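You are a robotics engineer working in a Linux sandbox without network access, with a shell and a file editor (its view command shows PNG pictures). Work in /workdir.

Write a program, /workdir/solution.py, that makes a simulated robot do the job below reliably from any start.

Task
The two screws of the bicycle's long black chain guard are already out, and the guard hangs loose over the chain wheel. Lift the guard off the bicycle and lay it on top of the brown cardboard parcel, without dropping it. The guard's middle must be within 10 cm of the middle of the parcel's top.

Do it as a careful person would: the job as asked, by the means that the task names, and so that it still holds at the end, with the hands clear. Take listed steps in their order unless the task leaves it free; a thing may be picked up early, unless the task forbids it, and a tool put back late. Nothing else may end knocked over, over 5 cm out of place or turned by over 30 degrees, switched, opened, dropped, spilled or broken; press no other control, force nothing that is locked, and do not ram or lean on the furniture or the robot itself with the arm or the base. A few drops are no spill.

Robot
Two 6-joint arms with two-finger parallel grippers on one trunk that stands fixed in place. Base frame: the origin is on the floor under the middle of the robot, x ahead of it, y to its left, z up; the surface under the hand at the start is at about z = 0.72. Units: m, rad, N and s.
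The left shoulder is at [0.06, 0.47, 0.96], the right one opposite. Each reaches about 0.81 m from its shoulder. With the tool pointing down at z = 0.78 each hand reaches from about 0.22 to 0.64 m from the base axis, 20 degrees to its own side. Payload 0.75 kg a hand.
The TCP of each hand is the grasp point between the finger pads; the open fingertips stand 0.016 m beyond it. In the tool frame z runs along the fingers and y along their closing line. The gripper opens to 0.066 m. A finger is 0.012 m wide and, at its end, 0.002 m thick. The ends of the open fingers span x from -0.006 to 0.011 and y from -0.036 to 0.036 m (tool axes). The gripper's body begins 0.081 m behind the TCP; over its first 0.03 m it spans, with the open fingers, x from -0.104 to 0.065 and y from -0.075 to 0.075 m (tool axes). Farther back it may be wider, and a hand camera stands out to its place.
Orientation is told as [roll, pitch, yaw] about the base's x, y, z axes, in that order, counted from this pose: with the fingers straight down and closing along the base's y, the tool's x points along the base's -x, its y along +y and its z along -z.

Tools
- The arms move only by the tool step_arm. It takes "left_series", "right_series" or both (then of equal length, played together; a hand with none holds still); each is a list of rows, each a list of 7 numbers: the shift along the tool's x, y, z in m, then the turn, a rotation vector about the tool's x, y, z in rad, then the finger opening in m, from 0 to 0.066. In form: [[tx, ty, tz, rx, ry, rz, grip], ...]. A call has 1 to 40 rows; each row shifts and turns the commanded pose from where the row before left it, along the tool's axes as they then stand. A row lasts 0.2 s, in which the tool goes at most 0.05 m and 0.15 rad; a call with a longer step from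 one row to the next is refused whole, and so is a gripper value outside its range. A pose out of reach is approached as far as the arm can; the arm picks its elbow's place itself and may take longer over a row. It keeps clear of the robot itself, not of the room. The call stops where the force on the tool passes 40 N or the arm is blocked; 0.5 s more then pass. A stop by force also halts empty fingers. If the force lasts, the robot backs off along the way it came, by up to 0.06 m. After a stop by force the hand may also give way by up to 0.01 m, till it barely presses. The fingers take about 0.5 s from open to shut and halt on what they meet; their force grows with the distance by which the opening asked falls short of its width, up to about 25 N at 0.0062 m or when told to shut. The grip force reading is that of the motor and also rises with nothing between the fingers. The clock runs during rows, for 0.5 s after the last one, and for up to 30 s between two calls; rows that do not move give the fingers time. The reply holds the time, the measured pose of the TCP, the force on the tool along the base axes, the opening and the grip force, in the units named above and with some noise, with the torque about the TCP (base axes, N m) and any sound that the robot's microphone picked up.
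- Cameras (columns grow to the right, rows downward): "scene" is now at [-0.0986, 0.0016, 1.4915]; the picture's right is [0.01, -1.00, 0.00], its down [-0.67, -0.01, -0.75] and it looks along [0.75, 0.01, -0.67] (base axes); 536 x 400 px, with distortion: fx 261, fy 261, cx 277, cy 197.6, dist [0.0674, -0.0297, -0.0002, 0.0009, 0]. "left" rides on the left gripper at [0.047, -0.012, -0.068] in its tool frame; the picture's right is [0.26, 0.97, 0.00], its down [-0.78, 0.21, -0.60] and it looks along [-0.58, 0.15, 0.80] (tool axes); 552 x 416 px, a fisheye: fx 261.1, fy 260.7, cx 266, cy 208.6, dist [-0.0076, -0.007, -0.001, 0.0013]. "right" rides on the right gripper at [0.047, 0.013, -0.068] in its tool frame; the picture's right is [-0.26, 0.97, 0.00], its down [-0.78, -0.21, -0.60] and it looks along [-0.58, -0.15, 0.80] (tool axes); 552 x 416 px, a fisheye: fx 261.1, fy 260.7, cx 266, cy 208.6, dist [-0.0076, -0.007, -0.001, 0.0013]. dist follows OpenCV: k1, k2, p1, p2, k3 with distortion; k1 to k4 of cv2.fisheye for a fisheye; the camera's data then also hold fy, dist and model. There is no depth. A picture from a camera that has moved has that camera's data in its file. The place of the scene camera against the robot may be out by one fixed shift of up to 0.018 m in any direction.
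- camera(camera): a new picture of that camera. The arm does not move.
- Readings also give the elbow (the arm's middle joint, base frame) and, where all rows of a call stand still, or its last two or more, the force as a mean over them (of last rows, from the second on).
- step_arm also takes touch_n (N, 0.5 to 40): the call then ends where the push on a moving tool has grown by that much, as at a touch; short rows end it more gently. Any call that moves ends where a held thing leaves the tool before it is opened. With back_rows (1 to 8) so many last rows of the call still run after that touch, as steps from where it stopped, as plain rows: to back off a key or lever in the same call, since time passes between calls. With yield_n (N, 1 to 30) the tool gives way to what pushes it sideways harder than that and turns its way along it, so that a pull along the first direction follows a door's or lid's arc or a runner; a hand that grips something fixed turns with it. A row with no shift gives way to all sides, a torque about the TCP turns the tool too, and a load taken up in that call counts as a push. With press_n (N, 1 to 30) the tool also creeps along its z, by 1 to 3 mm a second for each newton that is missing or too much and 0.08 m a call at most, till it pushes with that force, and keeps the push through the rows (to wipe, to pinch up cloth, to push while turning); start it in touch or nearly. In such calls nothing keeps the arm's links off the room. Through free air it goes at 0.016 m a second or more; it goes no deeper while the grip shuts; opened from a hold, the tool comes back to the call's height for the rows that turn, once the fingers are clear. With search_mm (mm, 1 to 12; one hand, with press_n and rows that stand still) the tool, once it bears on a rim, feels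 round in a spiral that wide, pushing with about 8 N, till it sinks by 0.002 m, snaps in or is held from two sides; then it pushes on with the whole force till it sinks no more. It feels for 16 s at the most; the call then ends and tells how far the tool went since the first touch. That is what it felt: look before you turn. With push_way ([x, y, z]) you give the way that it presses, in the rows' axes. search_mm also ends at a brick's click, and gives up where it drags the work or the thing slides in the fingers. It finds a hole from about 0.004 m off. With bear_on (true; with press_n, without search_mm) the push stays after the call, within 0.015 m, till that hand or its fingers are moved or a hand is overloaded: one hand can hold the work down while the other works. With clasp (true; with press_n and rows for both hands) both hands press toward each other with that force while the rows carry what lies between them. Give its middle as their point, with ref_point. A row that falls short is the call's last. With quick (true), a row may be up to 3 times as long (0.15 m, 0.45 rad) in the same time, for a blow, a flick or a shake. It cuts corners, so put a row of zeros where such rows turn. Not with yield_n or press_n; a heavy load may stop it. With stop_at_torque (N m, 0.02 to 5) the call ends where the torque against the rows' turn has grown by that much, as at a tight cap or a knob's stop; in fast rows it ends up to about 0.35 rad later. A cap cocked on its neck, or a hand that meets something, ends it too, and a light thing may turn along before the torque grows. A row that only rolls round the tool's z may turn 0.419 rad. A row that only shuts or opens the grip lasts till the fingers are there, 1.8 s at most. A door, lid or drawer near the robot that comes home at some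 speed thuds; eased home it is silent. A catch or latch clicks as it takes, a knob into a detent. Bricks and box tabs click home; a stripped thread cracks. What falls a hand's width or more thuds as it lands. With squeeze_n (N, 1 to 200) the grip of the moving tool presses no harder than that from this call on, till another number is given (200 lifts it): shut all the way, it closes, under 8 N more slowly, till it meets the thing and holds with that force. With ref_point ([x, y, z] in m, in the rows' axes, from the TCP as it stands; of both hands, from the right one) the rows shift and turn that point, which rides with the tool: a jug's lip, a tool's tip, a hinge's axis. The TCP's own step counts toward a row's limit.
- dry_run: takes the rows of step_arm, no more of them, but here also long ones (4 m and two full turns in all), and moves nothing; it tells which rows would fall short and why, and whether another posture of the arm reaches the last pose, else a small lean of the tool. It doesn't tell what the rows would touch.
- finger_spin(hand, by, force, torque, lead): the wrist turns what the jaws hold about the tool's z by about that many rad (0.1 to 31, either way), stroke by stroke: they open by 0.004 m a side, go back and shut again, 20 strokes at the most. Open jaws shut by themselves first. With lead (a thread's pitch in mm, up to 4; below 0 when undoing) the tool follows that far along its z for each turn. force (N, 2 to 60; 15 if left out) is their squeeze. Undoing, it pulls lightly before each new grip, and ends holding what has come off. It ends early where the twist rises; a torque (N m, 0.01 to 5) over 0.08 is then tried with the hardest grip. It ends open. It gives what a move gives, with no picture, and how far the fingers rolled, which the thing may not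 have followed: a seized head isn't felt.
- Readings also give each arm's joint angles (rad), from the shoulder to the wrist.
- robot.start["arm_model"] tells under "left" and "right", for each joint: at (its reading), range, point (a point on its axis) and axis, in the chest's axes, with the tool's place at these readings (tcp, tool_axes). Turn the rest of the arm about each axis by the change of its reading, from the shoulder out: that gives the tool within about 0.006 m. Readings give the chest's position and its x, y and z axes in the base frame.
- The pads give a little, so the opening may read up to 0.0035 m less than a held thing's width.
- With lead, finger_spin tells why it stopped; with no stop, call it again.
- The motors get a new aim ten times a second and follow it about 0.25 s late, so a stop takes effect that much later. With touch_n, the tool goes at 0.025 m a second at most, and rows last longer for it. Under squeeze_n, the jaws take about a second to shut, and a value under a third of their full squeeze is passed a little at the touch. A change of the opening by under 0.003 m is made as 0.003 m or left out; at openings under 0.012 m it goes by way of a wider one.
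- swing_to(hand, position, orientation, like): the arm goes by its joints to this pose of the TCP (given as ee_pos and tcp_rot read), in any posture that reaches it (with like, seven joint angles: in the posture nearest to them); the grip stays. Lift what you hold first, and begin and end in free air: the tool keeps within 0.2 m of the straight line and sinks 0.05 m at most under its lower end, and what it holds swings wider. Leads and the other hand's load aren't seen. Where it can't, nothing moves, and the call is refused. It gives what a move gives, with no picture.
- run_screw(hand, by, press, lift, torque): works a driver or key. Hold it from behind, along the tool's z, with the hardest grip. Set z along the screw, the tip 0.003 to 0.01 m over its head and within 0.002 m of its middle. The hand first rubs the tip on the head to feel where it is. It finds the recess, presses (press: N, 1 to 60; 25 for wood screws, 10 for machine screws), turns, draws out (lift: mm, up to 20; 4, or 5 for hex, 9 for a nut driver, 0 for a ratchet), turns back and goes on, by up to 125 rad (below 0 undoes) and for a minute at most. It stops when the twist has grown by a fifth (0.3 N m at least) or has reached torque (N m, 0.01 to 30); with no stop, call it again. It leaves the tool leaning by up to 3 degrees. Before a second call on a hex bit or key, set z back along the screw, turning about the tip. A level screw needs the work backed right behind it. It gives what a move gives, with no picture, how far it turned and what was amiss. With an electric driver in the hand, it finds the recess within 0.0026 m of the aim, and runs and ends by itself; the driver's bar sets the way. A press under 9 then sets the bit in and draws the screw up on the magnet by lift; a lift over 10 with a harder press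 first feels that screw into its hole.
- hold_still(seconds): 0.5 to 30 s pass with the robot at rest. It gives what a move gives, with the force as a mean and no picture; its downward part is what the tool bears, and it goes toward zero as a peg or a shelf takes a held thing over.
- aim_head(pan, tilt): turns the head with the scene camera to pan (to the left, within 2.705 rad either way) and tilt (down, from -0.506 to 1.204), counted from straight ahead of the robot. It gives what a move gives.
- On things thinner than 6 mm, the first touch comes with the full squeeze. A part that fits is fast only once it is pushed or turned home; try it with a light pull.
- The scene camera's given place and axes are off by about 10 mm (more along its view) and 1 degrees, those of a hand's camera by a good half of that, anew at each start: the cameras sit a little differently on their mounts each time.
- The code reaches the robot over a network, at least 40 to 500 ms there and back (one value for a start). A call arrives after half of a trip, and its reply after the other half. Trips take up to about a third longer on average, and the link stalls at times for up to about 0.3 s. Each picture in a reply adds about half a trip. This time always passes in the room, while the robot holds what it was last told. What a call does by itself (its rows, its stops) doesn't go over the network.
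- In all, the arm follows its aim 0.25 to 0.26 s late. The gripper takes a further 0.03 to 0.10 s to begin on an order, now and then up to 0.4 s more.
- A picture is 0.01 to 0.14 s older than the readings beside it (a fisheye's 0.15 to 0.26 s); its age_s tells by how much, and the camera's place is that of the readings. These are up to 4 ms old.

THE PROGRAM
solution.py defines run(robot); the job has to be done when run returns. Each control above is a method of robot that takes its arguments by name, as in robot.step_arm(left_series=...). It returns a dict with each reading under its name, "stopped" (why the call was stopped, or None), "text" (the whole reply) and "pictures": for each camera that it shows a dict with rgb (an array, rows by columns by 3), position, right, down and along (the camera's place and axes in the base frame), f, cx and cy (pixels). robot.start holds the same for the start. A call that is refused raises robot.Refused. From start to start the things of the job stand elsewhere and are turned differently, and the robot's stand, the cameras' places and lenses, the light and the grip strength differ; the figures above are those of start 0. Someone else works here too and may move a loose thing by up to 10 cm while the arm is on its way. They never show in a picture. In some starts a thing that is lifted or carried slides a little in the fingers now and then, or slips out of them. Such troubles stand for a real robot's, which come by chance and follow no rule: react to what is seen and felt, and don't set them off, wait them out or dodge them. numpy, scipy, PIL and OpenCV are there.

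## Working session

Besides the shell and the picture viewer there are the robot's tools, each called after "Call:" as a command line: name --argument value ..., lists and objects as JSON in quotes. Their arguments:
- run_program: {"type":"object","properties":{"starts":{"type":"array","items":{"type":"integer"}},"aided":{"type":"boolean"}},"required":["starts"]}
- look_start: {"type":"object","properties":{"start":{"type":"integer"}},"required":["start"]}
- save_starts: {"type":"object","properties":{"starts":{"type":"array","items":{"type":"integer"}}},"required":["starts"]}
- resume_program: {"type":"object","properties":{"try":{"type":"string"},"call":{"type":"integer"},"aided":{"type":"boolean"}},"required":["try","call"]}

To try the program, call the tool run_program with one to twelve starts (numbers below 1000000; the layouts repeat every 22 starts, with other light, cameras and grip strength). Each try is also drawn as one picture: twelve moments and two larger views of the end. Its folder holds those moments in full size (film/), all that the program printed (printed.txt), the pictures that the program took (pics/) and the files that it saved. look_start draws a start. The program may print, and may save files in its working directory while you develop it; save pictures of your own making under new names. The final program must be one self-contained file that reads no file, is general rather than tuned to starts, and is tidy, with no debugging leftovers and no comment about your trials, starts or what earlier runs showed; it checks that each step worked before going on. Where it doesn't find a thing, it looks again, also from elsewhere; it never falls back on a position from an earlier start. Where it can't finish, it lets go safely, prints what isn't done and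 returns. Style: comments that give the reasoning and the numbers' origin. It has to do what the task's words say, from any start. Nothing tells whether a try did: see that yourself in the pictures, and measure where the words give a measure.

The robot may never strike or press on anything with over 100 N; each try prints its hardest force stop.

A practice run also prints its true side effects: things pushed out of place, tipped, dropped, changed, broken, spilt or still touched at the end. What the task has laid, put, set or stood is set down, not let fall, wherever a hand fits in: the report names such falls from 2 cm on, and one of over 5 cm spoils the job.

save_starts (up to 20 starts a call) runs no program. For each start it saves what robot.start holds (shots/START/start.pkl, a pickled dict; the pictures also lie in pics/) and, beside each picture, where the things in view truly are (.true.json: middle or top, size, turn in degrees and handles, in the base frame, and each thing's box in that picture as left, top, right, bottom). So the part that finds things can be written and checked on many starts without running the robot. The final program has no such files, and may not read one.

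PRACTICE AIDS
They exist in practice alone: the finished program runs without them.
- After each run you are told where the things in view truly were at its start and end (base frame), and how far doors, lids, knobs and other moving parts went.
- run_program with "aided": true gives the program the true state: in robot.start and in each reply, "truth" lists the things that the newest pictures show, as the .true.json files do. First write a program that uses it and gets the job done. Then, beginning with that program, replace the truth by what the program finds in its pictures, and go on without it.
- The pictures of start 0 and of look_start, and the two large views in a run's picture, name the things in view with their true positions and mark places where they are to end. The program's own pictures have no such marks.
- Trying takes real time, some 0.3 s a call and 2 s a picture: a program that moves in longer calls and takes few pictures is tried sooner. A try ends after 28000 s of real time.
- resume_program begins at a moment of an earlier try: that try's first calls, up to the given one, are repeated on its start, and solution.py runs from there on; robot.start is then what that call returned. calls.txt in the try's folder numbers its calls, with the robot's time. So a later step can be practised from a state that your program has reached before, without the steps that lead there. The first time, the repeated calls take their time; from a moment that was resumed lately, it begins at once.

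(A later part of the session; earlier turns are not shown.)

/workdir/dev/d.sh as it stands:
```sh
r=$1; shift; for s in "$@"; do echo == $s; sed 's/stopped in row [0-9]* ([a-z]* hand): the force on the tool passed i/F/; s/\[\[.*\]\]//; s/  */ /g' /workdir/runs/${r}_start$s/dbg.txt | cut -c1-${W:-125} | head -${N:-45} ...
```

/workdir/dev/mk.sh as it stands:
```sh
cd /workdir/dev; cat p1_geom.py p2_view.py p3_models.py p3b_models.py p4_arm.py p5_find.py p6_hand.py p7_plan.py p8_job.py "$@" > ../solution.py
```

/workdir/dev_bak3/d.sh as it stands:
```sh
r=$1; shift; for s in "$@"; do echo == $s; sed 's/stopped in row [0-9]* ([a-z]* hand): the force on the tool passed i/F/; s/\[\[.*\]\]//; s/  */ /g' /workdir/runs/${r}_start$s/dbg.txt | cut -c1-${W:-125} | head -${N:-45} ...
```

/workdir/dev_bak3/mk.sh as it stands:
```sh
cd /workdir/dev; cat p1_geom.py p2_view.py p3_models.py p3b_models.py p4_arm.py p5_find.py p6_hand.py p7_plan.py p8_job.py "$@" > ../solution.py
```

```bash
cd /workdir/dev; cat p3b_models.py p4_arm.py dbgrun.py
```

```text
def arc(centre, axis, radius, first=0, last=360):
    """Corners of an upright ring; angles in degrees, counted upward from the forward side."""
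    ahead = unit(np.cross(axis, Z))
    angles = np.radians(np.linspace(first, last, round((last - first) / 10) + 1))[:, None]
    return centre + radius * (np.cos(angles) * ahead + np.sin(angles) * np.cross(ahead, unit(axis)))


class Bicycle:
    """The bicycle on its stand as tubes (corners, radius), measured in rectified pictures.

    Its frame lies on the floor under the crank axle: x forward, y to the rider's left, z up.
    """

    REAR, CRANK, FRONT = np.array([[-0.5, 0, 1.112], [0, 0, 1.058], [0.618, -0.04, 1.063]])
    STEERED = [0.61, 0.75, 0.27]                # the front axle
    # Unscrewed, the guard drops onto the crank's boss: tail 25 degrees down, top leaning out.
    HANGING = pose(axes([0.094, -0.957, -0.276], [-0.409, -0.289, 0.866]), [-0.126, -0.057, 1.022])
    PEDAL = np.radians(221)                     # where the crank then points: back and down
    PLAIN = [(arc(REAR, Y, 0.327, 195, 345), 0.022),            # rear tyre
             (arc(REAR, Y, 0.338, 0, 180), 0.033),              # and with its mudguard
             (arc(FRONT, STEERED, 0.327, 170, 390), 0.021),     # front tyre
             ([[-0.04, 0, 1.16], [-0.24, 0, 1.68]], 0.015),     # seat tube
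             ([[0.09, 0, 1.145], [0.39, 0, 1.43]], 0.015),      # down tube
             ([[-0.48, -0.055, 1.14], [-0.22, -0.02, 1.55]], 0.009)]    # seat stay
    OTHER = [(arc(FRONT, STEERED, 0.34, 30, 170), 0.033),       # front mudguard
             ([[0.09, 0, 1.145], CRANK, [-0.04, 0, 1.16]], 0.018),
             ([[0.618, -0.04, 1.063], [0.52, -0.03, 1.17], [0.42, 0, 1.39]], 0.055),    # fork
             ([[0.42, 0, 1.39], [0.28, 0, 1.72]], 0.035),       # head tube
             ([[0.33, 0, 1.6], [-0.22, 0, 1.62]], 0.016),       # top tube
             ([[0.28, 0, 1.72], [0.17, -0.16, 1.7], [0, -0.07, 1.63]], 0.04),   # handlebar
             ([[-0.87, -0.06, 1.52], [-0.27, -0.06, 1.52]], 0.02),      # rack
             ([[-0.6, -0.07, 1.52], [-0.5, -0.07, 1.112]], 0.01),
             ([[-0.5, -0.085, 1.11], [-0.5, 0.085, 1.11]], 0.04),       # rear hub
             ([[-0.5, -0.073, 1.11], [-0.463, -0.133, 0.73], [-0.463, 0.133, 0.73]], 0.012),   # stand
             ([[0, -0.025, 1.058], [-0.15, -0.032, 1.078], [-0.5, -0.055, 1.112]], 0.011),
             ([[-0.24, -0.04, 1.1], [-0.24, -0.078, 1.115]], 0.009),    # the guard's rear bracket
             ([[0, -0.047, 1.154], [-0.5, -0.047, 1.15]], 0.006),       # chain
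             ([[0, -0.047, 0.96], [-0.5, -0.047, 1.07]], 0.006),
             (arc(CRANK - 0.047 * Y, Y, 0.096), 0.006),                 # chain wheel
             (arc(CRANK - 0.047 * Y, Y, 0.05), 0.006),
             ([[0, -0.08, 1.058], CRANK], 0.018),
             (arc(REAR, Y, 0.23), 0.02), (arc(REAR, Y, 0.13), 0.03),    # spokes
             (arc(FRONT, STEERED, 0.23), 0.02), (arc(FRONT, STEERED, 0.13), 0.03)]

    def __init__(self):
        self.tubes = [(*along(corners, 0.004), radius) for corners, radius in self.PLAIN]
        self.spine = np.vstack([points[::8] for points, _, _ in self.tubes])

    def edges(self, eye):
        """Both silhouettes of the tubes that stand out plainly."""
        strips = []
        for points, ahead, radius in self.tubes:
            out = unit(np.cross(ahead, eye - points))
            strips += [np.stack([points + s * radius * out, ahead, s * out], 1) for s in (1, -1)]
        return np.concatenate(strips)

    def misfit(self, view, poses):
        return view.bright(apply(poses, self.spine))

    def crank(self, angle):
        """The right crank, 0.178 m long, and its pedal, which hangs level."""
        end = self.CRANK + 0.178 * np.array([np.cos(angle), 0, np.sin(angle)])
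        return [([self.CRANK - 0.085 * Y, end - 0.09 * Y], 0.009),
                (end + [[-0.023, -0.12, 0], [-0.023, -0.19, 0], [0.023, -0.19, 0], [0.023, -0.12, 0]], 0.018)]

    def balls(self, T, crank=None):
        """Rows (x, y, z, radius) that cover the bicycle standing at T."""
        tubes = self.PLAIN + self.OTHER + ([] if crank is None else self.crank(crank))
        parts = [(along(corners, 0.006)[0], radius) for corners, radius in tubes]
        return np.vstack([np.column_stack([apply(T, p), np.full(len(p), r)]) for p, r in parts])


class Parcel:
    """The cardboard box, 0.30 x 0.22 x 0.15 m, about the middle of its top."""

    HALF, HEIGHT = np.array([0.15, 0.11]), 0.15

    def __init__(self):
        ring = np.array([[1, 1], [-1, 1], [-1, -1], [1, -1]]) * self.HALF
        self.top = np.column_stack([ring, np.zeros(4)])
        self.corners = np.vstack([self.top, self.top - self.HEIGHT * Z])

    def box(self, T):
        return shifted(T, -self.HEIGHT / 2 * T[:3, 2]), np.r_[self.HALF, self.HEIGHT / 2]

    def edges(self, eye):
        """The top's four edges, and the foot and outer uprights of the sides in sight."""
        ends = list(zip(self.top, np.roll(self.top, -1, 0)))
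        normals = [unit(a + b) for a, b in ends]
        seen = [(eye - a) @ n > 0 for (a, _), n in zip(ends, normals)]
        down, strips = -self.HEIGHT * Z, []
        for i, ((a, b), normal) in enumerate(zip(ends, normals)):
            strips.append(edge_strip([a, b], Z if seen[i] else normal, 0.003))
            if seen[i]:
                strips.append(edge_strip([a + down, b + down], -Z, 0.003))
                strips += [edge_strip([c, c + down], unit(c - d), 0.003) for c, d, hidden in
                           ((a, b, not seen[i - 1]), (b, a, not seen[(i + 1) % 4])) if hidden]
        return np.concatenate(strips)

    def misfit(self, view, poses):
        """Cardboard has to lie just inside the top's edges, and none well outside the box."""
        inner = along(np.vstack([self.top, self.top[:1]]) * 0.88, 0.04)[0]
        cells = view.cell(view.project(apply(poses, inner)))
        return 0.5 * ((1 - view.cardboard[cells]) * view.usable[cells]).mean(-1)


GUARD, LIT_GUARD, HELD_GUARD = Guard(), Guard(lit=True), Guard(dark=False)
BICYCLE, PARCEL = Bicycle(), Parcel()


# ---------------------------------------------------------------- arms

class Arm:
    """Kinematics and bulk of one arm.

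    Lengths and limits are those of robot.start["arm_model"], the limits less about 0.1 rad.
    The wrist stays bent its first way, by 0.2 rad or more: a straight one cannot follow rows.
    """

    UPPER, FORE, HAND = np.array([0.0596, 0, 0.3]), 0.3, 0.2
    LOW = np.array([-2.6, -1.7, 0.45, -2.95, 0.2, -2.95])
    HIGH = np.array([2.6, 1.18, 3.0, 2.95, 2.12, 2.95])
    LEVERS = np.array([5, 5, 4, 2, 2, 2])       # about how far a rad moves the load (dm)
    # Folded with the fingers down, as the robot usually waits, or turned aside from there.
    RESTS = np.array([[waist, lean, 1.585, 0, 1.9, 0]
                      for waist in np.arange(-1.2, 1.3, 0.3) for lean in (-0.34, -0.55)])
    STRETCHED = 1.35                # with less at the elbow, friction tends to stop the arm
    # Rail, motor, wrist and the two cameras: (x, y, z, radius) in the tool frame.
    BODY = np.array([[0, y, -0.09, 0.023] for y in (-0.056, -0.028, 0, 0.028, 0.056)]
                    + [[0, 0, -0.12, 0.04], [0, 0, -0.16, 0.04], [0, 0, -0.2, 0.045],
                       [-0.05, 0, -0.105, 0.028], [-0.085, 0, -0.12, 0.034], [0.05, 0, -0.077, 0.022]])
    FINGER = np.array([[0.004, 0.002, 0.012, 0.005], [0.002, 0.006, -0.001, 0.008],
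                       [0, 0.01, -0.016, 0.012], [0, 0.015, -0.036, 0.017], [0, 0.017, -0.06, 0.02]])

    def __init__(self, side):
        self.sign = -1 if side == "left" else 1
        self.shoulder = np.array([0.06, -0.47 * self.sign, 0.96])

    def links(self, q):
        """Tool pose and elbow at one set of joint angles, or at a stack."""
        q = np.moveaxis(np.asarray(q), -1, 0)
        R = about(self.sign * Z, q[0]) @ about(Y, q[1])
        elbow = self.shoulder + R @ self.UPPER
        R = R @ about(Y, q[2])
        wrist = elbow + self.FORE * R[..., 2]
        R = R @ about(self.sign * Z, q[3]) @ about(Y, q[4]) @ about(self.sign * Z, q[5])
        return pose(R, wrist + self.HAND * R[..., 2]), elbow

    def solve(self, T):
        """Joint angles for one tool pose or a stack; NaN where it is out of reach."""
        upper, lean = np.linalg.norm(self.UPPER), np.arctan2(self.UPPER[0], self.UPPER[2])
        x, y, z = np.moveaxis(T[..., :3, 3] - self.HAND * T[..., :3, 2] - self.shoulder, -1, 0)
        fold = (x * x + y * y + z * z - upper ** 2 - self.FORE ** 2) / (2 * upper * self.FORE)
        fold, waist = np.arccos(np.clip(fold, -1, 1)), np.arctan2(y, x)
        rise = (np.arctan2(np.hypot(x, y), z)
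                - np.arctan2(self.FORE * np.sin(fold), upper + self.FORE * np.cos(fold)))
        W = np.swapaxes(about(Z, waist) @ about(Y, rise + fold), -1, -2) @ T[..., :3, :3]
        q = np.stack([self.sign * waist, rise - lean, fold + lean,
                      self.sign * np.arctan2(W[..., 1, 2], W[..., 0, 2]),
                      np.arccos(np.clip(W[..., 2, 2], -1, 1)),
                      self.sign * np.arctan2(W[..., 2, 1], -W[..., 2, 0])], -1)
        return np.where(((q > self.LOW) & (q < self.HIGH)).all(-1, keepdims=True), q, np.nan)

    def strain(self, q):
        """A cost for a stretched arm, and for joints with no room left for corrections."""
        left = np.minimum(q - self.LOW, self.HIGH - q) / [0.2, 0.2, 0.3, 0.3, 0.35, 0.3]
        stretch = np.maximum(self.STRETCHED - q[..., 2], 0) / 0.6
        return np.nan_to_num((np.clip(1 - left, 0, 1) ** 2).sum(-1) + stretch ** 2, nan=np.inf)

    def gripper(self, opening):
        """Balls (x, y, z, radius) that cover the hand, in the tool frame."""
        finger = self.FINGER + [0, opening / 2, 0, 0]
        return np.vstack([finger, finger * [1, -1, 1, 1], self.BODY])

    def balls(self, q, load):
        """Centres and radii of the balls of `load` (tool frame) and of the two long links."""
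        T, elbow = self.links(q)
        wrist = T[..., :3, 3] - self.HAND * T[..., :3, 2]
        share = np.linspace(0, 1, 8)[1:, None]
        fore = wrist[..., None, :] + share * (elbow - wrist)[..., None, :]
        upper = elbow[..., None, :] + share[:5] * (self.shoulder - elbow)[..., None, :]
        return (np.concatenate([apply(T, load[:, :3]), fore, upper], -2),
                np.r_[load[:, 3], np.full(12, 0.042)])


def box_gap(points, T, half):
    """Signed distance of points from a box about the pose T."""
    out = np.abs((points - T[:3, 3]) @ T[:3, :3]) - half
    return np.linalg.norm(np.maximum(out, 0), axis=-1) + np.minimum(out.max(-1), 0)


class Room:
    """What an arm has to keep clear of: balls, boxes and the counter."""

    # The robot's own shoulder plate, and its neck with the head.
    TRUNK = [(pose(position=[-0.03, 0, 0.8]), np.array([0.18, 0.56, 0.095])),
             (pose(position=[-0.14, 0, 1.25]), np.array([0.08, 0.08, 0.33]))]

    def __init__(self, balls, boxes=()):
        self.radii, self.tree, self.boxes = balls[:, 3], cKDTree(balls[:, :3]), boxes

    def gap(self, points):
        far, index = self.tree.query(points, distance_upper_bound=0.17)
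        gap = np.minimum(far - np.append(self.radii, 0)[index], points[..., 2] - TABLE)
        return np.minimum.reduce([gap] + [box_gap(points, *box) for box in self.boxes])

    def gaps(self, arm, q, load):
        """The gaps of all the balls of the arm and its load, for a stack of joint angles."""
        centres, radii = arm.balls(q, load)
        # The robot blocks a move within 12 mm of its trunk; beyond that, knowing the trunk's
        # place exactly, it needs far less of a margin there than from what a camera has placed.
        trunk = np.minimum(*(box_gap(centres, *box) for box in self.TRUNK)) - radii
        gaps = np.minimum(self.gap(centres) - radii, 2.5 * (trunk - 0.012))
        # What the hand holds must also keep off the arm's own links.
        own = np.min([np.linalg.norm(centres[..., :-12, :] - centres[..., [i], :], axis=-1) for i in range(-10, 0)], 0)
        gaps[..., :-12] = np.minimum(gaps[..., :-12], own - radii[:-12] - 0.02)
        # And with the wrist over the shoulder the first joint would have to spin to follow the tool.
        wrist = np.linalg.norm((centres[..., -12, :] - arm.shoulder)[..., :2], axis=-1)
        gaps[..., -12] = np.minimum(gaps[..., -12], wrist - 0.06)
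        return gaps

    def clearance(self, arm, q, load):
        """The least of those gaps; minus infinity for a pose that is out of reach."""
        gap, reached = np.full(q.shape[:-1], -np.inf), ~np.isnan(q[..., 0])
        if reached.any():
            gap[reached] = self.gaps(arm, q[reached], load).min(-1)
        return gap


def between(a, b, step=0.03):
    """Joint angles from a to b, both included, at most `step` rad apart."""
    return np.linspace(a, b, int(np.abs(b - a).max() / step) + 2)


def through(corners):
    """Closely spaced joint angles along a path that is given by its corners."""
    return np.vstack([corners[0]] + [between(a, b)[1:] for a, b in zip(corners, corners[1:])])


def eased(arm, room, load, path, count=40):
    """The path pulled taut like a rubber band that everything near it pushes away."""
    run = np.r_[0, np.cumsum(np.linalg.norm(np.diff(path, axis=0) * Arm.LEVERS, axis=1) + 1e-9)]
    band = np.column_stack([np.interp(np.linspace(0, run[-1], count), run, joint) for joint in path.T])

    def energy(inner):
        band[1:-1] = inner.reshape(-1, 6) / Arm.LEVERS
        gaps = room.gaps(arm, band[1:-1, None] + 0.002 * np.eye(7, 6, -1), load)
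        crowd = (np.maximum(1 - gaps / 0.06, 0) ** 6).sum(-1) ** 0.5    # mainly the nearest ball's
        legs = np.diff(band, axis=0) * Arm.LEVERS
        slope = (crowd[:, 1:] - crowd[:, :1]) / 0.002 / Arm.LEVERS - 2 * np.diff(legs, axis=0)
        return crowd[:, 0].sum() + (legs ** 2).sum(), slope.ravel()

    limits = np.column_stack([np.minimum(arm.LOW, path.min(0)), np.maximum(arm.HIGH, path.max(0))])
    best = minimize(energy, (band[1:-1] * Arm.LEVERS).ravel(), jac=True, method="L-BFGS-B",
                    bounds=np.tile(limits * Arm.LEVERS[:, None], (count - 2, 1)), options={"maxfun": 50})
    band[1:-1] = best.x.reshape(-1, 6) / Arm.LEVERS
    return through(band)


def find_way(arm, room, load, start, goal, margin):
    """A joint path that keeps `margin` from the room, or None (RRT-connect).

    A ball that is closer than that at an end only has to draw away as the path leaves the end.
    """
    ends, chance = np.array([start, goal]), np.random.default_rng(0)
    low, high = np.minimum(arm.LOW, ends.min(0)), np.maximum(arm.HIGH, ends.max(0))
    balls, tight = arm.balls(ends, load)[0], room.gaps(arm, ends, load)

    def spare(q):
        away = np.linalg.norm(arm.balls(q, load)[0][:, None] - balls, axis=-1)
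        needed = np.minimum(tight, np.maximum(tight.min(1, keepdims=True), 0.005)) - 0.003 + 0.2 * away
        return (room.gaps(arm, q, load) - np.minimum(margin, needed.min(1))).min(-1)

    def grow(tree, aim):
        """Adds a branch towards the aim; a tree is a list of paths from its root."""
        near = min(tree, key=lambda path: np.abs(path[-1] - aim) @ Arm.LEVERS)
        line = between(near[-1], aim)
        reached = np.append(spare(line) >= 0, False).argmin()
        if reached < 2:
            return None
        tree.append(near + [line[reached - 1 if reached == len(line) else reached // 2]])
        return tree[-1]

    def straightened(path):
        """The path pulled straight, a stretch and a few joints at a time."""
        for _ in range(100):
            i, j = np.sort(np.clip(chance.integers(-10, len(path) + 10, 2), 0, len(path) - 1))
            stretch = np.where(chance.random(6) < 0.5, np.linspace(path[i], path[j], j - i + 1), path[i:j + 1])
            if spare(stretch[::2]).min() >= 0:
                path[i:j + 1] = stretch
        return path

    trees, found = ([[start]], [[goal]]), [ends] if spare(through(ends)).min() >= 0 else []
    for attempt in range(0 if found else 800):
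        side = attempt % 2
        # Aims lie between the ends, or round an outlying twig: that gets out of narrow places.
        twigs = np.array([path[-1] for path in trees[side]])
        outlying = twigs[(np.abs(twigs - twigs.mean(0)).sum(1) * chance.random(len(twigs))).argmax()]
        middle = outlying if attempt % 6 < 4 else start + chance.random() * (goal - start)
        aims = np.clip(middle + chance.normal(size=(12, 6)) * chance.uniform(0.2, 2) / Arm.LEVERS, low, high)
        one = grow(trees[side], aims[spare(aims).argmax()])
        other = one and grow(trees[1 - side], one[-1])
        if other and np.allclose(one[-1], other[-1]):
            found.append((one + other[-2::-1])[::1 - 2 * side])
            if len(found) == 5:
                break
    if not found:
        return None
    path = through(min(found, key=lambda way: np.abs(np.diff(way, axis=0)).sum()))
    path = path if found[0] is ends else straightened(path)
    band = eased(arm, room, load, path)
    DBG.way(arm, room, load, path, band, spare(band).min(), margin)
    return band if spare(band).min() > -0.005 else path     # a band can jump over something thin
import pickle
def note(*a):
    with open('dbg.txt','a') as f: print(*a,file=f)
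class DBG:
    LOG=[];ROUNDS=3
    @staticmethod
    def survey(job,v,score):
        DBG.LOG.append(('survey',v.lens,v.place,v.usable,job.guard,'guard'));pickle.dump(DBG.LOG,open('log.pkl','wb'))
        note(f'[{len(DBG.LOG)-1}] survey',np.round(1000*job.guard[:3,3]).astype(int),np.round(1000*job.parcel[:2,3]).astype(int),f's{score:.2f} z{job.guard[2,2]:.2f} cr{np.degrees(job.crank):.0f}')
    @staticmethod
    def say(*a): note(*[str(x)[:110] for x in a])
    @staticmethod
    def fit(tag,hand,v,N,s,m='guard'):
        DBG.LOG.append((tag,v.lens,v.place,v.usable,N,m));pickle.dump(DBG.LOG,open('log.pkl','wb'))
        o=f'[{len(DBG.LOG)-1}] {tag} {s:.2f}'
        if m!='parcel' and hand:
            I=inverse(hand.tool)@N;T=inverse(I)
            o+=f' '+','.join(f'{1000*x:.0f}' for x in T[:3,3])+(' z'+','.join(f'{100*x:.0f}' for x in T[:3,2]) if tag=='hold' else '')
        else: o+=f' {np.round(N[:3,3],3)} tilt{np.degrees(np.arccos(min(N[2,2],1))):.0f}'
        note(o)
    @staticmethod
    def place(job,T,c):
        g=inverse(job.parcel)@T@job.held;note(f'place c{c:.1f} at{np.round(1000*g[:3,3]).astype(int)} roll{np.degrees(np.arccos(np.clip(g[2,2],-1,1))):.0f} yaw{np.degrees(np.arctan2(g[1,0],g[0,0])):.0f}')
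    @staticmethod
    def truth(job):
        if 'truth' in job.robot.start:
            g={t['name']:t for t in job.robot.camera(camera='scene')['truth']}.get('chain guard',{});note('   truth',g.get('centre'),g.get('yaw'),g.get('tilt'),g.get('foot_top_z'))
    @staticmethod
    def variant(V):
        import os,re
        k=int(re.findall(r'start(\d+)',os.getcwd())[-1])//22;return V[k%len(V)]
    @staticmethod
    def step(job,hand,goal,stopped):
        o=f" {stopped[:60] if stopped else ''}{np.round(1000*(hand.tool[:3,3]-goal[:3,3])).astype(int)} {np.round(np.degrees(turn_of(hand.tool[:3,:3]@goal[:3,:3].T))).astype(int)} w{hand.width*1000:.0f}"
        if 'truth' in job.robot.start:
            t={t['name']:t for t in job.robot.camera(camera='scene')['truth']};g=t.get('chain guard')
            if g: o+=f" {np.round(1000*np.array(g['centre'])).astype(int)} {g['yaw']:.0f} {g['tilt']} {g['foot_top_z']} cr{t.get('pedal crank',{}).get('now')}"
        note(o)
    @staticmethod
    def way(arm,room,load,path,band,spare,margin):
        f=lambda p:'/'.join(f'{1000*x:.0f}' for x in np.percentile(room.clearance(arm,p,load),[0,15,50]))
        if margin<.03 or spare<-.005: note(f'way m{margin} {f(path)} -> {f(band)} sp{1000*spare:.0f}')
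_send=Hand.send
def _s(self,aims,**o):
    r=_send(self,aims,**o);e=np.linalg.norm(self.tool[:3,3]-aims[-1][:3,3])
    if r or e>.06:
        t=self.reply['text'];f=self.reply[self.side+'_contact_force']
        note(f"  ! t{self.reply['t']:.0f} n{len(aims)} {(r or '')[11:17]}{' F' if r and 'force' in r else (r or '')[28:60]} e{1000*e:.0f} p{np.round(1000*self.tool[:3,3]).astype(int)} q{np.round(self.q,2).tolist()} f{np.round(f).astype(int)}",)
    return r
Hand.send=_s
class Counting:
    def __init__(s,r): s.r=r;s.n=0;s.start=r.start;s.Refused=r.Refused
    def __getattr__(s,k):
        def f(**a):
            s.n+=1;return getattr(s.r,k)(**a)
        return f
SNAPS=[];JOB=[]
def snap(tag):
    j=JOB[0];F=[EDGE,FLANGE,BELLY,None]
    SNAPS.append(dict(tag=tag,call=j.robot.n,hands=[{k:getattr(h,k) for k in 'aim opening home bias slack mount stated'.split()} for h in j.hands],
        job={k:getattr(j,k) for k in 'bicycle parcel guard crank held offset'.split()},family=F.index(j.family),holder=j.hands.index(j.holder) if j.holder else None,
        before=j.before and (j.before.lens,j.before.place,j.before.usable),args=ARGS[:]))
    pickle.dump(SNAPS,open('snaps.pkl','wb'));note(f'#{j.robot.n} {tag}')
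ARGS=[]
def _wrap(cls,name,when=lambda *a,**k:True):
    f=getattr(cls,name)
    def g(self,*a,**k):
        if name=='grasp': ARGS[:]=[self.hands.index(a[0]),[EDGE,FLANGE,BELLY].index(a[1]),a[2]]
        elif when(*a,**k): snap(name)
        return f(self,*a,**k)
    setattr(cls,name,g)
_wrap(Hand,'grip',lambda o,s=200:o==0 and s<100);_wrap(Job,'hand_over');_wrap(Job,'lay');_wrap(Job,'grasp')
_init=Job.__init__
def _i(self,robot): JOB[:]=[self];_init(self,Counting(robot))
Job.__init__=_i
def restore(robot,run,call):
    s=[s for s in pickle.load(open(f'/workdir/runs/{run}/snaps.pkl','rb')) if s['call']==call][0];F=[EDGE,FLANGE,BELLY,None]
    j=Job.__new__(Job);JOB[:]=[j];j.robot=Counting(robot);j.hands=[];rep=robot.hold_still(seconds=.5) if 'left_ee_pos' not in robot.start else robot.start
    for side,d in zip(HANDS,s['hands']):
        h=Hand.__new__(Hand);h.robot,h.side,h.arm=j.robot,side,Arm(side);h.__dict__.update(d);h.read(rep);j.hands.append(h)
    j.__dict__.update(s['job']);j.family=F[s['family']];j.holder=None if s['holder'] is None else j.hands[s['holder']];j.before=None
    if s['before']: j.before=View(s['before'][0]);j.before.place,j.before.usable=s['before'][1:]
    a=s['args'];return j,(a and (j.hands[a[0]],F[a[1]],a[2]))
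```

```bash
cd /workdir/dev; cat p5_find.py p6_hand.py
```

```text
# ---------------------------------------------------------------- finding things

def standing(xs, ys, yaws, T=np.eye(4)):
    """All poses that T takes when it is turned about the vertical and shifted over a grid."""
    x, y, yaw = (grid.ravel() for grid in np.meshgrid(xs, ys, yaws))
    return pose(about(Z, yaw), np.column_stack([x, y, 0 * x])) @ T


def upright(T, height):
    """T set level at this height."""
    return pose(turn(np.arctan2(T[1, 0], T[0, 0]) * Z), [*T[:2, 3], height])


def leaders(poses, merits, count, apart):
    """The best poses, leaving out those within `apart` (m) of a better one."""
    marks, merits, best = apply(poses, np.array([[-0.2, 0, 0], [0.2, 0, 0]])), merits.copy(), []
    for _ in range(count):
        i = merits.argmax()
        best.append(poses[i])
        merits[np.linalg.norm(marks - marks[i], axis=-1).max(1) < apart] = -np.inf
    return best


def sampled(view, chart, poses, points):
    """Mean of a chart over a model's points, for each of many poses."""
    return np.concatenate([chart[view.cell(view.project(apply(part, points)))].mean(1)
                           for part in np.array_split(poses, len(poses) // 4000 + 1)])


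def dark_streaks(view, width):
    """1 where the picture is much darker than its surroundings within `width` px."""
    disc = cv2.getStructuringElement(cv2.MORPH_ELLIPSE, (width, width))
    around = cv2.morphologyEx(view.grey, cv2.MORPH_CLOSE, disc)
    return np.clip(3 * (1 - view.grey / (around + 0.05)) - 0.9, 0, 1) * (view.grey < 0.45)


def find_bicycle(view, last=None):
    """The bicycle's pose, from its dark tubes and tyres; `last` unless another fits far better."""
    still = 0 if last is None else align(view, BICYCLE, last, [0.005] * 3 + [0.01] * 3, Bicycle.CRANK, (3, 2), 400)[1]
    if still > 0.55:
        return last
    streaks = dark_streaks(view, 27)
    chart = np.where(view.usable, cv2.GaussianBlur(streaks, (0, 0), 5), 0.15)
    poses = standing(np.arange(0.3, 1.1, 0.04), np.arange(-0.9, 0.9, 0.03), np.radians(np.arange(-170, -9, 4)))
    # The guard's side has to face the robot; seen end on, the bicycle would fit any one streak.
    poses = poses[(unit(poses[:, :2, 3] - view.eye[:2]) * poses[:, :2, 1]).sum(1) > 0.3]
    fits = [align(view, BICYCLE, T, [0.03, 0.03, 0.012, 0.015, 0.015, 0.05], Bicycle.CRANK, swarm=1200)
            for T in leaders(poses, sampled(view, chart, poses, BICYCLE.spine), 4, 0.08)]
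    T, support = max(fits, key=lambda fit: fit[1])
    if support < max(0.42, 1.4 * still):
        return last
    # It stands level; a tilt in the fit is the camera's, so only the crank's place is kept.
    return upright(pose(T[:3, :3], apply(T, Bicycle.CRANK)), 0)


def find_parcel(view):
    """The pose of the parcel's top: the box that covers most cardboard and least counter."""
    count, _, boxes, middles = cv2.connectedComponentsWithStats((view.cardboard > 0.5).astype(np.uint8))
    worth = (view.cardboard - (1 - view.cardboard) * np.clip((view.grey - 0.4) * 5, 0, 1)) * view.usable
    worth = np.ascontiguousarray(worth[::2, ::2], np.float32)

    def cover(corners):
        mask = np.zeros(worth.shape, np.uint8)
        cv2.fillConvexPoly(mask, cv2.convexHull(np.int32(np.clip(corners, -999, 999) * 4)), 1, shift=3)
        return cv2.mean(worth, mask)[0] * cv2.countNonZero(mask)

    best, most = None, 0
    for blob in 1 + np.argsort(-boxes[1:, 4])[:2]:
        ray = view.rays(middles[blob])[0]
        if ray[2] > -0.2:
            continue
        x, y, _ = view.eye + ray * (TABLE + 0.7 * Parcel.HEIGHT - view.eye[2]) / ray[2]
        near = np.arange(-0.1, 0.101, 0.02)
        poses = standing(x + near, y + near, np.radians(np.arange(0, 180, 12)),
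                         pose(position=(TABLE + Parcel.HEIGHT) * Z))
        merits = [cover(corners) for corners in view.project(apply(poses, PARCEL.corners))]
        if max(merits) > most:
            best, most = poses[np.argmax(merits)], max(merits)
    if best is None:
        return None
    T, support = align(view, PARCEL, best, [0.015, 0.015, 0.005, 0.015, 0.015, 0.1], swarm=1000)
    return upright(T, TABLE + Parcel.HEIGHT) if support > 0.45 else None


def known_dark(view, bicycle, before=None):
    """1 where the bicycle is, or where an earlier picture already showed something dark."""
    known = np.zeros(view.grey.shape, np.uint8)
    for u, v in view.project(BICYCLE.balls(bicycle)[:, :3]):
        cv2.circle(known, (int(u), int(v)), 5, 1, -1)
    if before is None:
        return known
    # The head only turns between pictures, so any likely distance maps one onto the other.
    rays = view.rays(np.indices(known.shape)[::-1].reshape(2, -1).T)
    cells = before.cell(before.project(view.eye + 0.85 * rays))
    dark = cv2.dilate(dark_streaks(before, 45) * (1 - before.cardboard), np.ones((5, 5))) > 0.3
    return np.where(before.usable[cells], dark[cells], known.ravel()).reshape(known.shape)


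def find_crank(view, bicycle, last):
    """The crank's angle: where a dark arm and pedal show that the frame does not account for."""
    chart = cv2.GaussianBlur(dark_streaks(view, 27), (0, 0), 2)
    chart[(known_dark(view, bicycle) > 0) | (view.usable == 0)] = 0.3
    turns = np.radians(np.arange(-90, 91, 3))
    merits = [sum(sampled(view, chart, bicycle[None], along(corners, 0.01)[0][-10:])[0]
                  for corners, _ in BICYCLE.crank(last + by)) for by in turns]
    return last + turns[np.argmax(merits - 0.15 * np.abs(turns))]


def find_guard(view, bicycle, parcel, last, before):
    """The guard on the bicycle, about where it last was, or lying anywhere: (score, pose).

    The score adds darkness and edges, up to 1 each; other things get some 1.2 at best.
    """
    T, support = align(view, LIT_GUARD, bicycle @ Bicycle.HANGING, [0.012] * 3 + [0.04, 0.03, 0.03], swarm=1200)
    if support > 0.62:
        return 2, T
    # Its glossy hollow side looks grey, so off the cardboard a little darkness is enough.
    dark = cv2.GaussianBlur(np.minimum(dark_streaks(view, 45) * (3 - 2 * view.cardboard), 1), (0, 0), 1.5)
    known = known_dark(view, bicycle, before)
    inside = np.where(view.usable, np.where(known, 0.4 * dark, dark), 0.3)
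    outside = dark * view.usable * (1 - known)
    fringe = np.vstack([GUARD.sheet[::12, 0] + 0.02 * GUARD.sheet[::12, 2] * [1, 1, 0],
                        GUARD.bend[::12, 0] + 0.025 * GUARD.bend[::12, 2]])
    fringe = fringe[[cv2.pointPolygonTest(GUARD.plate, tuple(p[:2]), True) < -0.01 for p in fringe]]

    def merit(poses):
        """Dark within the outline and none just outside it; and not in or behind the parcel."""
        sight = apply(poses, GUARD.inside[::8])[:, :, None]
        sight = sight + np.arange(0, 0.3, 0.05)[:, None] * unit(view.eye - sight)
        hidden = (box_gap(sight, *PARCEL.box(parcel)) < -0.025).any(2).mean(1)
        return sampled(view, inside, poses, GUARD.inside[::2]) - 0.7 * sampled(view, outside, poses, fringe) - hidden

    # Height, and (roll, pitch): face up, face down or on its flange on the counter; leaning on
    # something; or on the parcel, where face up it rests like a roof.
    rests = ((0.02, [(0, 0), (180, 0), (-90, 0)]), (0.09, product((0, 180), (-25, 0, 25))),
             (Parcel.HEIGHT + 0.012, [(20, 0), (180, 0)]))
    spots, starts = standing(np.arange(0.16, 1, 0.015), np.arange(-0.9, 0.9, 0.015), [0]), []
    for height, attitudes in rests:
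        places = shifted(spots, (TABLE + height) * Z)
        places = places[np.argsort(-sampled(view, inside, places, 0.01 * np.eye(3)))[:300]]
        for attitude in attitudes:
            tilted = pose(Rotation.from_euler("xy", attitude, degrees=True).as_matrix()) @ pose(position=-Guard.WEIGHT)
            poses = (places[:, None] @ standing([0], [0], np.radians(np.arange(0, 360, 5)), tilted)).reshape(-1, 4, 4)
            poses = poses[np.argsort(-sampled(view, inside, poses, GUARD.inside[::4]))[:2000]]
            starts += leaders(poses, merit(poses), 2, 0.1)
    starts = np.array(starts)
    starts = list(starts[np.argsort(-merit(starts))[:12]]) + ([] if last is None else [last])
    fits = [align(view, GUARD, T, [0.012] * 3 + [0.2, 0.1, 0.06], swarm=1000) for T in starts]
    scores = merit(np.array([T for T, _ in fits])) + [support for _, support in fits]
    return scores.max(), fits[scores.argmax()][0]


# ---------------------------------------------------------------- moving a hand

class Setback(Exception):
    """A step did not work out; the job looks again and goes on from what it then sees."""


class Hand:
    """One arm with its gripper and camera, moved by joint paths that are sent as tool rows."""

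    # Friction lets each joint's command swing this far (rad) before the joint turns back;
    # measured in free air. At the shoulder that is 2 cm at the tool, so it is fed forward.
    PLAY = np.array([0.004, 0.036, 0.011, 0.003, 0.006, 0.003])
    FAST, STEADY, SLOW = 0.035, 0.02, 0.005     # m per row: empty, carrying, near things
    OPEN = 0.066

    def __init__(self, robot, side):
        self.robot, self.side, self.arm = robot, side, Arm(side)
        self.read(robot.start)
        self.aim, self.opening, self.home = self.tool, self.width, self.q
        self.bias, self.slack = np.zeros(6), np.zeros(6)
        # The camera sits up to 12 mm off its stated place; the fingers in view show where.
        view = View(robot.start["pictures"][side])
        self.stated = view.place = inverse(self.tool) @ view.place
        fingers, support = align(view, Fingers(self.width), np.eye(4),
                                 [0.005, 0.004, 0.005, 0.006, 0.006, 0.006], view.eye, swarm=800)
        self.mount = inverse(fingers) @ self.stated if support > 0.5 else self.stated

    def read(self, reply):
        turned = Rotation.from_euler("xyz", reply[self.side + "_tcp_rot"]).as_matrix()
        self.tool = pose(turned @ DOWN, reply[self.side + "_ee_pos"])
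        self.q = np.delete(np.array(reply[self.side + "_joint angles"], float), 2)   # 2 is a dummy
        self.width, self.reply = reply[self.side + "_grip_width"], reply

    @property
    def holds(self):
        """Whether the shut fingers have anything between them; the bare plate reads 2.7 mm."""
        return self.opening == 0 and self.width > 0.0012

    def send(self, aims, **options):
        """Commands these tool poses, a row each. Returns why the robot stopped, or None."""
        rows, at = [], self.aim
        for aim in aims:
            step = inverse(at) @ aim
            spin, shift = turn_of(step[:3, :3]), step[:3, 3]
            parts = int(max(np.linalg.norm(shift) / 0.049, np.linalg.norm(spin) / 0.149)) + 1
            rows += [[*map(float, shift @ turn(spin * i / parts) / parts), *map(float, spin / parts),
                      float(self.opening)] for i in range(parts)]
            at = aim
        for first in range(0, len(rows), 40):
            self.read(self.robot.step_arm(**{self.side + "_series": rows[first:first + 40]}, **options))
            if self.reply["stopped"]:
                # A stop makes the measured pose the commanded one.
                self.aim, self.bias, self.slack = self.tool, np.zeros(6), np.zeros(6)
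                return self.reply["stopped"]
        self.aim = at
        return None

    def follow(self, corners, pace):
        """Runs a joint path from here, easing in and out. Returns why it stopped, or None.

        `pace` is one for the whole path, or one for the leg up to each corner.
        """
        legs = [between(a, b, 0.01) for a, b in zip([self.q, *corners], corners)]
        path, paces = np.vstack(legs), np.repeat(np.broadcast_to(pace, len(legs)), [len(leg) for leg in legs])
        tools = self.arm.links(path)[0]
        spins = Rotation.from_matrix(np.swapaxes(tools[:-1, :3, :3], 1, 2) @ tools[1:, :3, :3]).magnitude()
        # A turn counts as the sweep of the guard's ends, 0.25 m from the fingers.
        steps = np.maximum(np.linalg.norm(np.diff(tools[:, :3, 3], axis=0), axis=1), 0.25 * spins)
        run = np.r_[0, np.cumsum(steps / paces[1:] + 1e-9)]
        ticks = np.arange(int(run[-1]) + 2 + 2 * (steps.sum() > 0.04))
        speed = np.minimum(np.minimum(ticks + 1, ticks[::-1] + 1) / 3, 1)
        marks = np.cumsum(speed) * run[-1] / speed.sum()
        aims, last = [], self.q
        for q in np.column_stack([np.interp(marks, run, joint) for joint in path.T]):
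            sense = np.clip((q - last) / 0.002, -1, 1)
            self.slack = np.clip(self.slack + sense * self.PLAY, -self.PLAY / 2, self.PLAY / 2)
            aims.append(self.arm.links(q + self.bias + self.slack)[0])
            last = q
        stopped = self.send(aims)
        if not stopped and np.linalg.norm(self.tool[:3, 3] - tools[-1, :3, 3]) > 0.06:
            return "it fell short"
        if not stopped:
            # What is left is sag under the load; the cap keeps a blocked hand to some 25 N.
            self.bias = np.clip(self.bias + 0.8 * (last - self.q), -0.045, 0.045)
        return stopped

    def slide(self, goal, pace):
        """Moves the tool straight to a pose. Returns why it stopped, or None."""
        for attempt in range(4):
            start, step = self.tool, inverse(self.tool) @ goal
            shares = np.linspace(0, 1, int(np.linalg.norm(step[:3, 3]) / 0.02) + 2)[1:, None]
            way = self.arm.solve(nudged(start, shares * np.r_[step[:3, 3], turn_of(step[:3, :3])], np.zeros(3)))
            if np.isnan(way).any() or np.abs(np.diff([self.q, *way], axis=0)).max() > 1.0:
                return "out of reach"
            stopped = self.follow(way, self.SLOW / 2 if attempt else pace)
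            if not self.dragged(stopped, start, attempt):
                break
        return stopped

    def dragged(self, stopped, start, attempt):
        """Whether a stop may be due to friction, which alone reads as up to 40 N in some postures.

        If so, a slower attempt gets farther; against an obstacle it does not.
        """
        gained = np.linalg.norm(self.tool[:3, 3] - start[:3, 3])
        return bool(stopped) and "force" in stopped and (attempt == 0 or gained > 0.004)

    def settle(self, goal, within=0.002):
        """Like slide, and repeated for as long as that brings the readings nearer."""
        before = np.inf
        while True:
            stopped = self.slide(goal, self.SLOW)
            short = np.linalg.norm(self.tool[:3, 3] - goal[:3, 3])
            if stopped or not within < short < 0.75 * before:
                return stopped
            before = short

    def grip(self, opening, squeeze=200):
        self.opening = opening
        return self.send([self.aim] * 4, squeeze_n=squeeze)

    def look(self):
        """A hand-camera picture, placed by the calibrated mount, with the fingers masked."""
        self.read(self.robot.hold_still(seconds=0.5))       # the picture is up to 0.26 s old
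        view = View(self.robot.camera(camera=self.side)["pictures"][self.side])
        view.place = self.tool @ self.mount
        for part in Fingers(self.width).hulls():
            view.hide(apply(self.tool, part), 5)
        return view
```

```bash
cd /workdir/dev; N=60 sh d.sh 058 465 | cut -c1-140; sh mk.sh dbgrun.py
```

```text
== 465
[0] survey [ 719 223 1035] [ 556 -101] s2.00 z-0.29 cr221
pick left E 74 [3.8 4.1 4.2 4.6]
[1] see 0.86 0,104,89
[2] see 0.82 4,91,105
[3] see 0.82 23,86,28
[4] see 0.81 36,62,16
#24 grip
 ! t47 n6 e65 p[ 684 188 1086] q[0.3, 0.6, 1.0, 0.84, 0.62, -1.69] f[20 -1 -8]
 [ 3 0 -18] [1 1 0] w42 [ 706 223 1024] -92 107 [0.87, 1.178] cr-1.6
 ! t49 n4 e64 p[ 684 188 1087] q[0.3, 0.6, 1.0, 0.84, 0.62, -1.7] f[24 -2 -5]
 ! t51 n8 e80 p[ 683 187 1088] q[0.31, 0.59, 0.99, 0.78, 0.62, -1.62] f[ 4 5 -19]
 [ 8 8 -27] [1 3 1] w40 [ 706 223 1026] -92 108 [0.873, 1.178] cr-1.6
 ! t53 n12 row 7 F e93 p[ 681 187 1089] q[0.31, 0.59, 1.0, 0.78, 0.62, -1.61] f[-11 2 -3]
 [ 13 12 -38] [1 3 2] w38 [ 706 224 1027] -93 112 [0.876, 1.178] cr-5.5
 ! t59 n15 row 4 F e99 p[ 678 188 1090] q[0.31, 0.58, 1.0, 0.74, 0.62, -1.57] f[-2 0 -1]
 ! t63 n25 row 17 F e64 p[ 674 189 1090] q[0.31, 0.56, 1.02, 0.73, 0.63, -1.57] f[-4 1 -3]
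 stopped in row 17 (left hand): the force on the tool passed [ 18 15 -49] [2 4 1] w36 [ 707 225 1027] -95 117 [0.879, 1.175] 
 [ 4 -1 -20] [1 2 0] w33 [ 675 219 1061] -89 125 [0.941, 1.181] cr-21.8
 [ 0 -1 -1] [0 1 0] w31 [ 655 210 1078] -91 131 [0.923, 1.234] cr-21.8
#41 lay
[5] hold 0.81 44,62,1 z40,-92,-3
[6] parcel 1.00 [ 0.535 -0.108 0.87 ] tilt0
cost 4.6
#45 hand_over
meet 2.3 3 
[7] hold 0.72 45,62,1 z43,-90,-4
[8] see 0.85 46,-89,119
[9] see 0.95 42,-52,43
[10] hold 0.64 32,-7,14 z-39,92,-0
cost 1.5
place c1.5 at[ 20 -20 46] roll130 yaw36
[11] parcel 1.00 [ 0.537 -0.109 0.87 ] tilt0
[12] hold 0.93 33,-3,16 z-42,91,-4
place c1.6 at[ 20 -20 46] roll130 yaw36
 [3 1 8] [ 1 -1 0] w3 [ 572 -100 920] 137 135 [0.87, 0.971] cr-21.8
 [-2 -1 -7] [-1 1 0] w40 [ 568 -102 916] 135 143 [0.87, 0.961] cr-21.8
 [-1 1 -2] [0 0 0] w40 [571 -99 919] 135 138 [0.87, 0.967] cr-21.8
 [0 1 2] [0 0 0] w40 [ 553 -117 885] 135 180 [0.87, 0.901] cr-21.8
 [0 0 0] [0 0 0] w40 [ 553 -117 885] 135 180 [0.87, 0.901] cr-21.8
[13] survey [ 558 -128 880] [ 534 -106] s1.70 z-1.00 cr239
```

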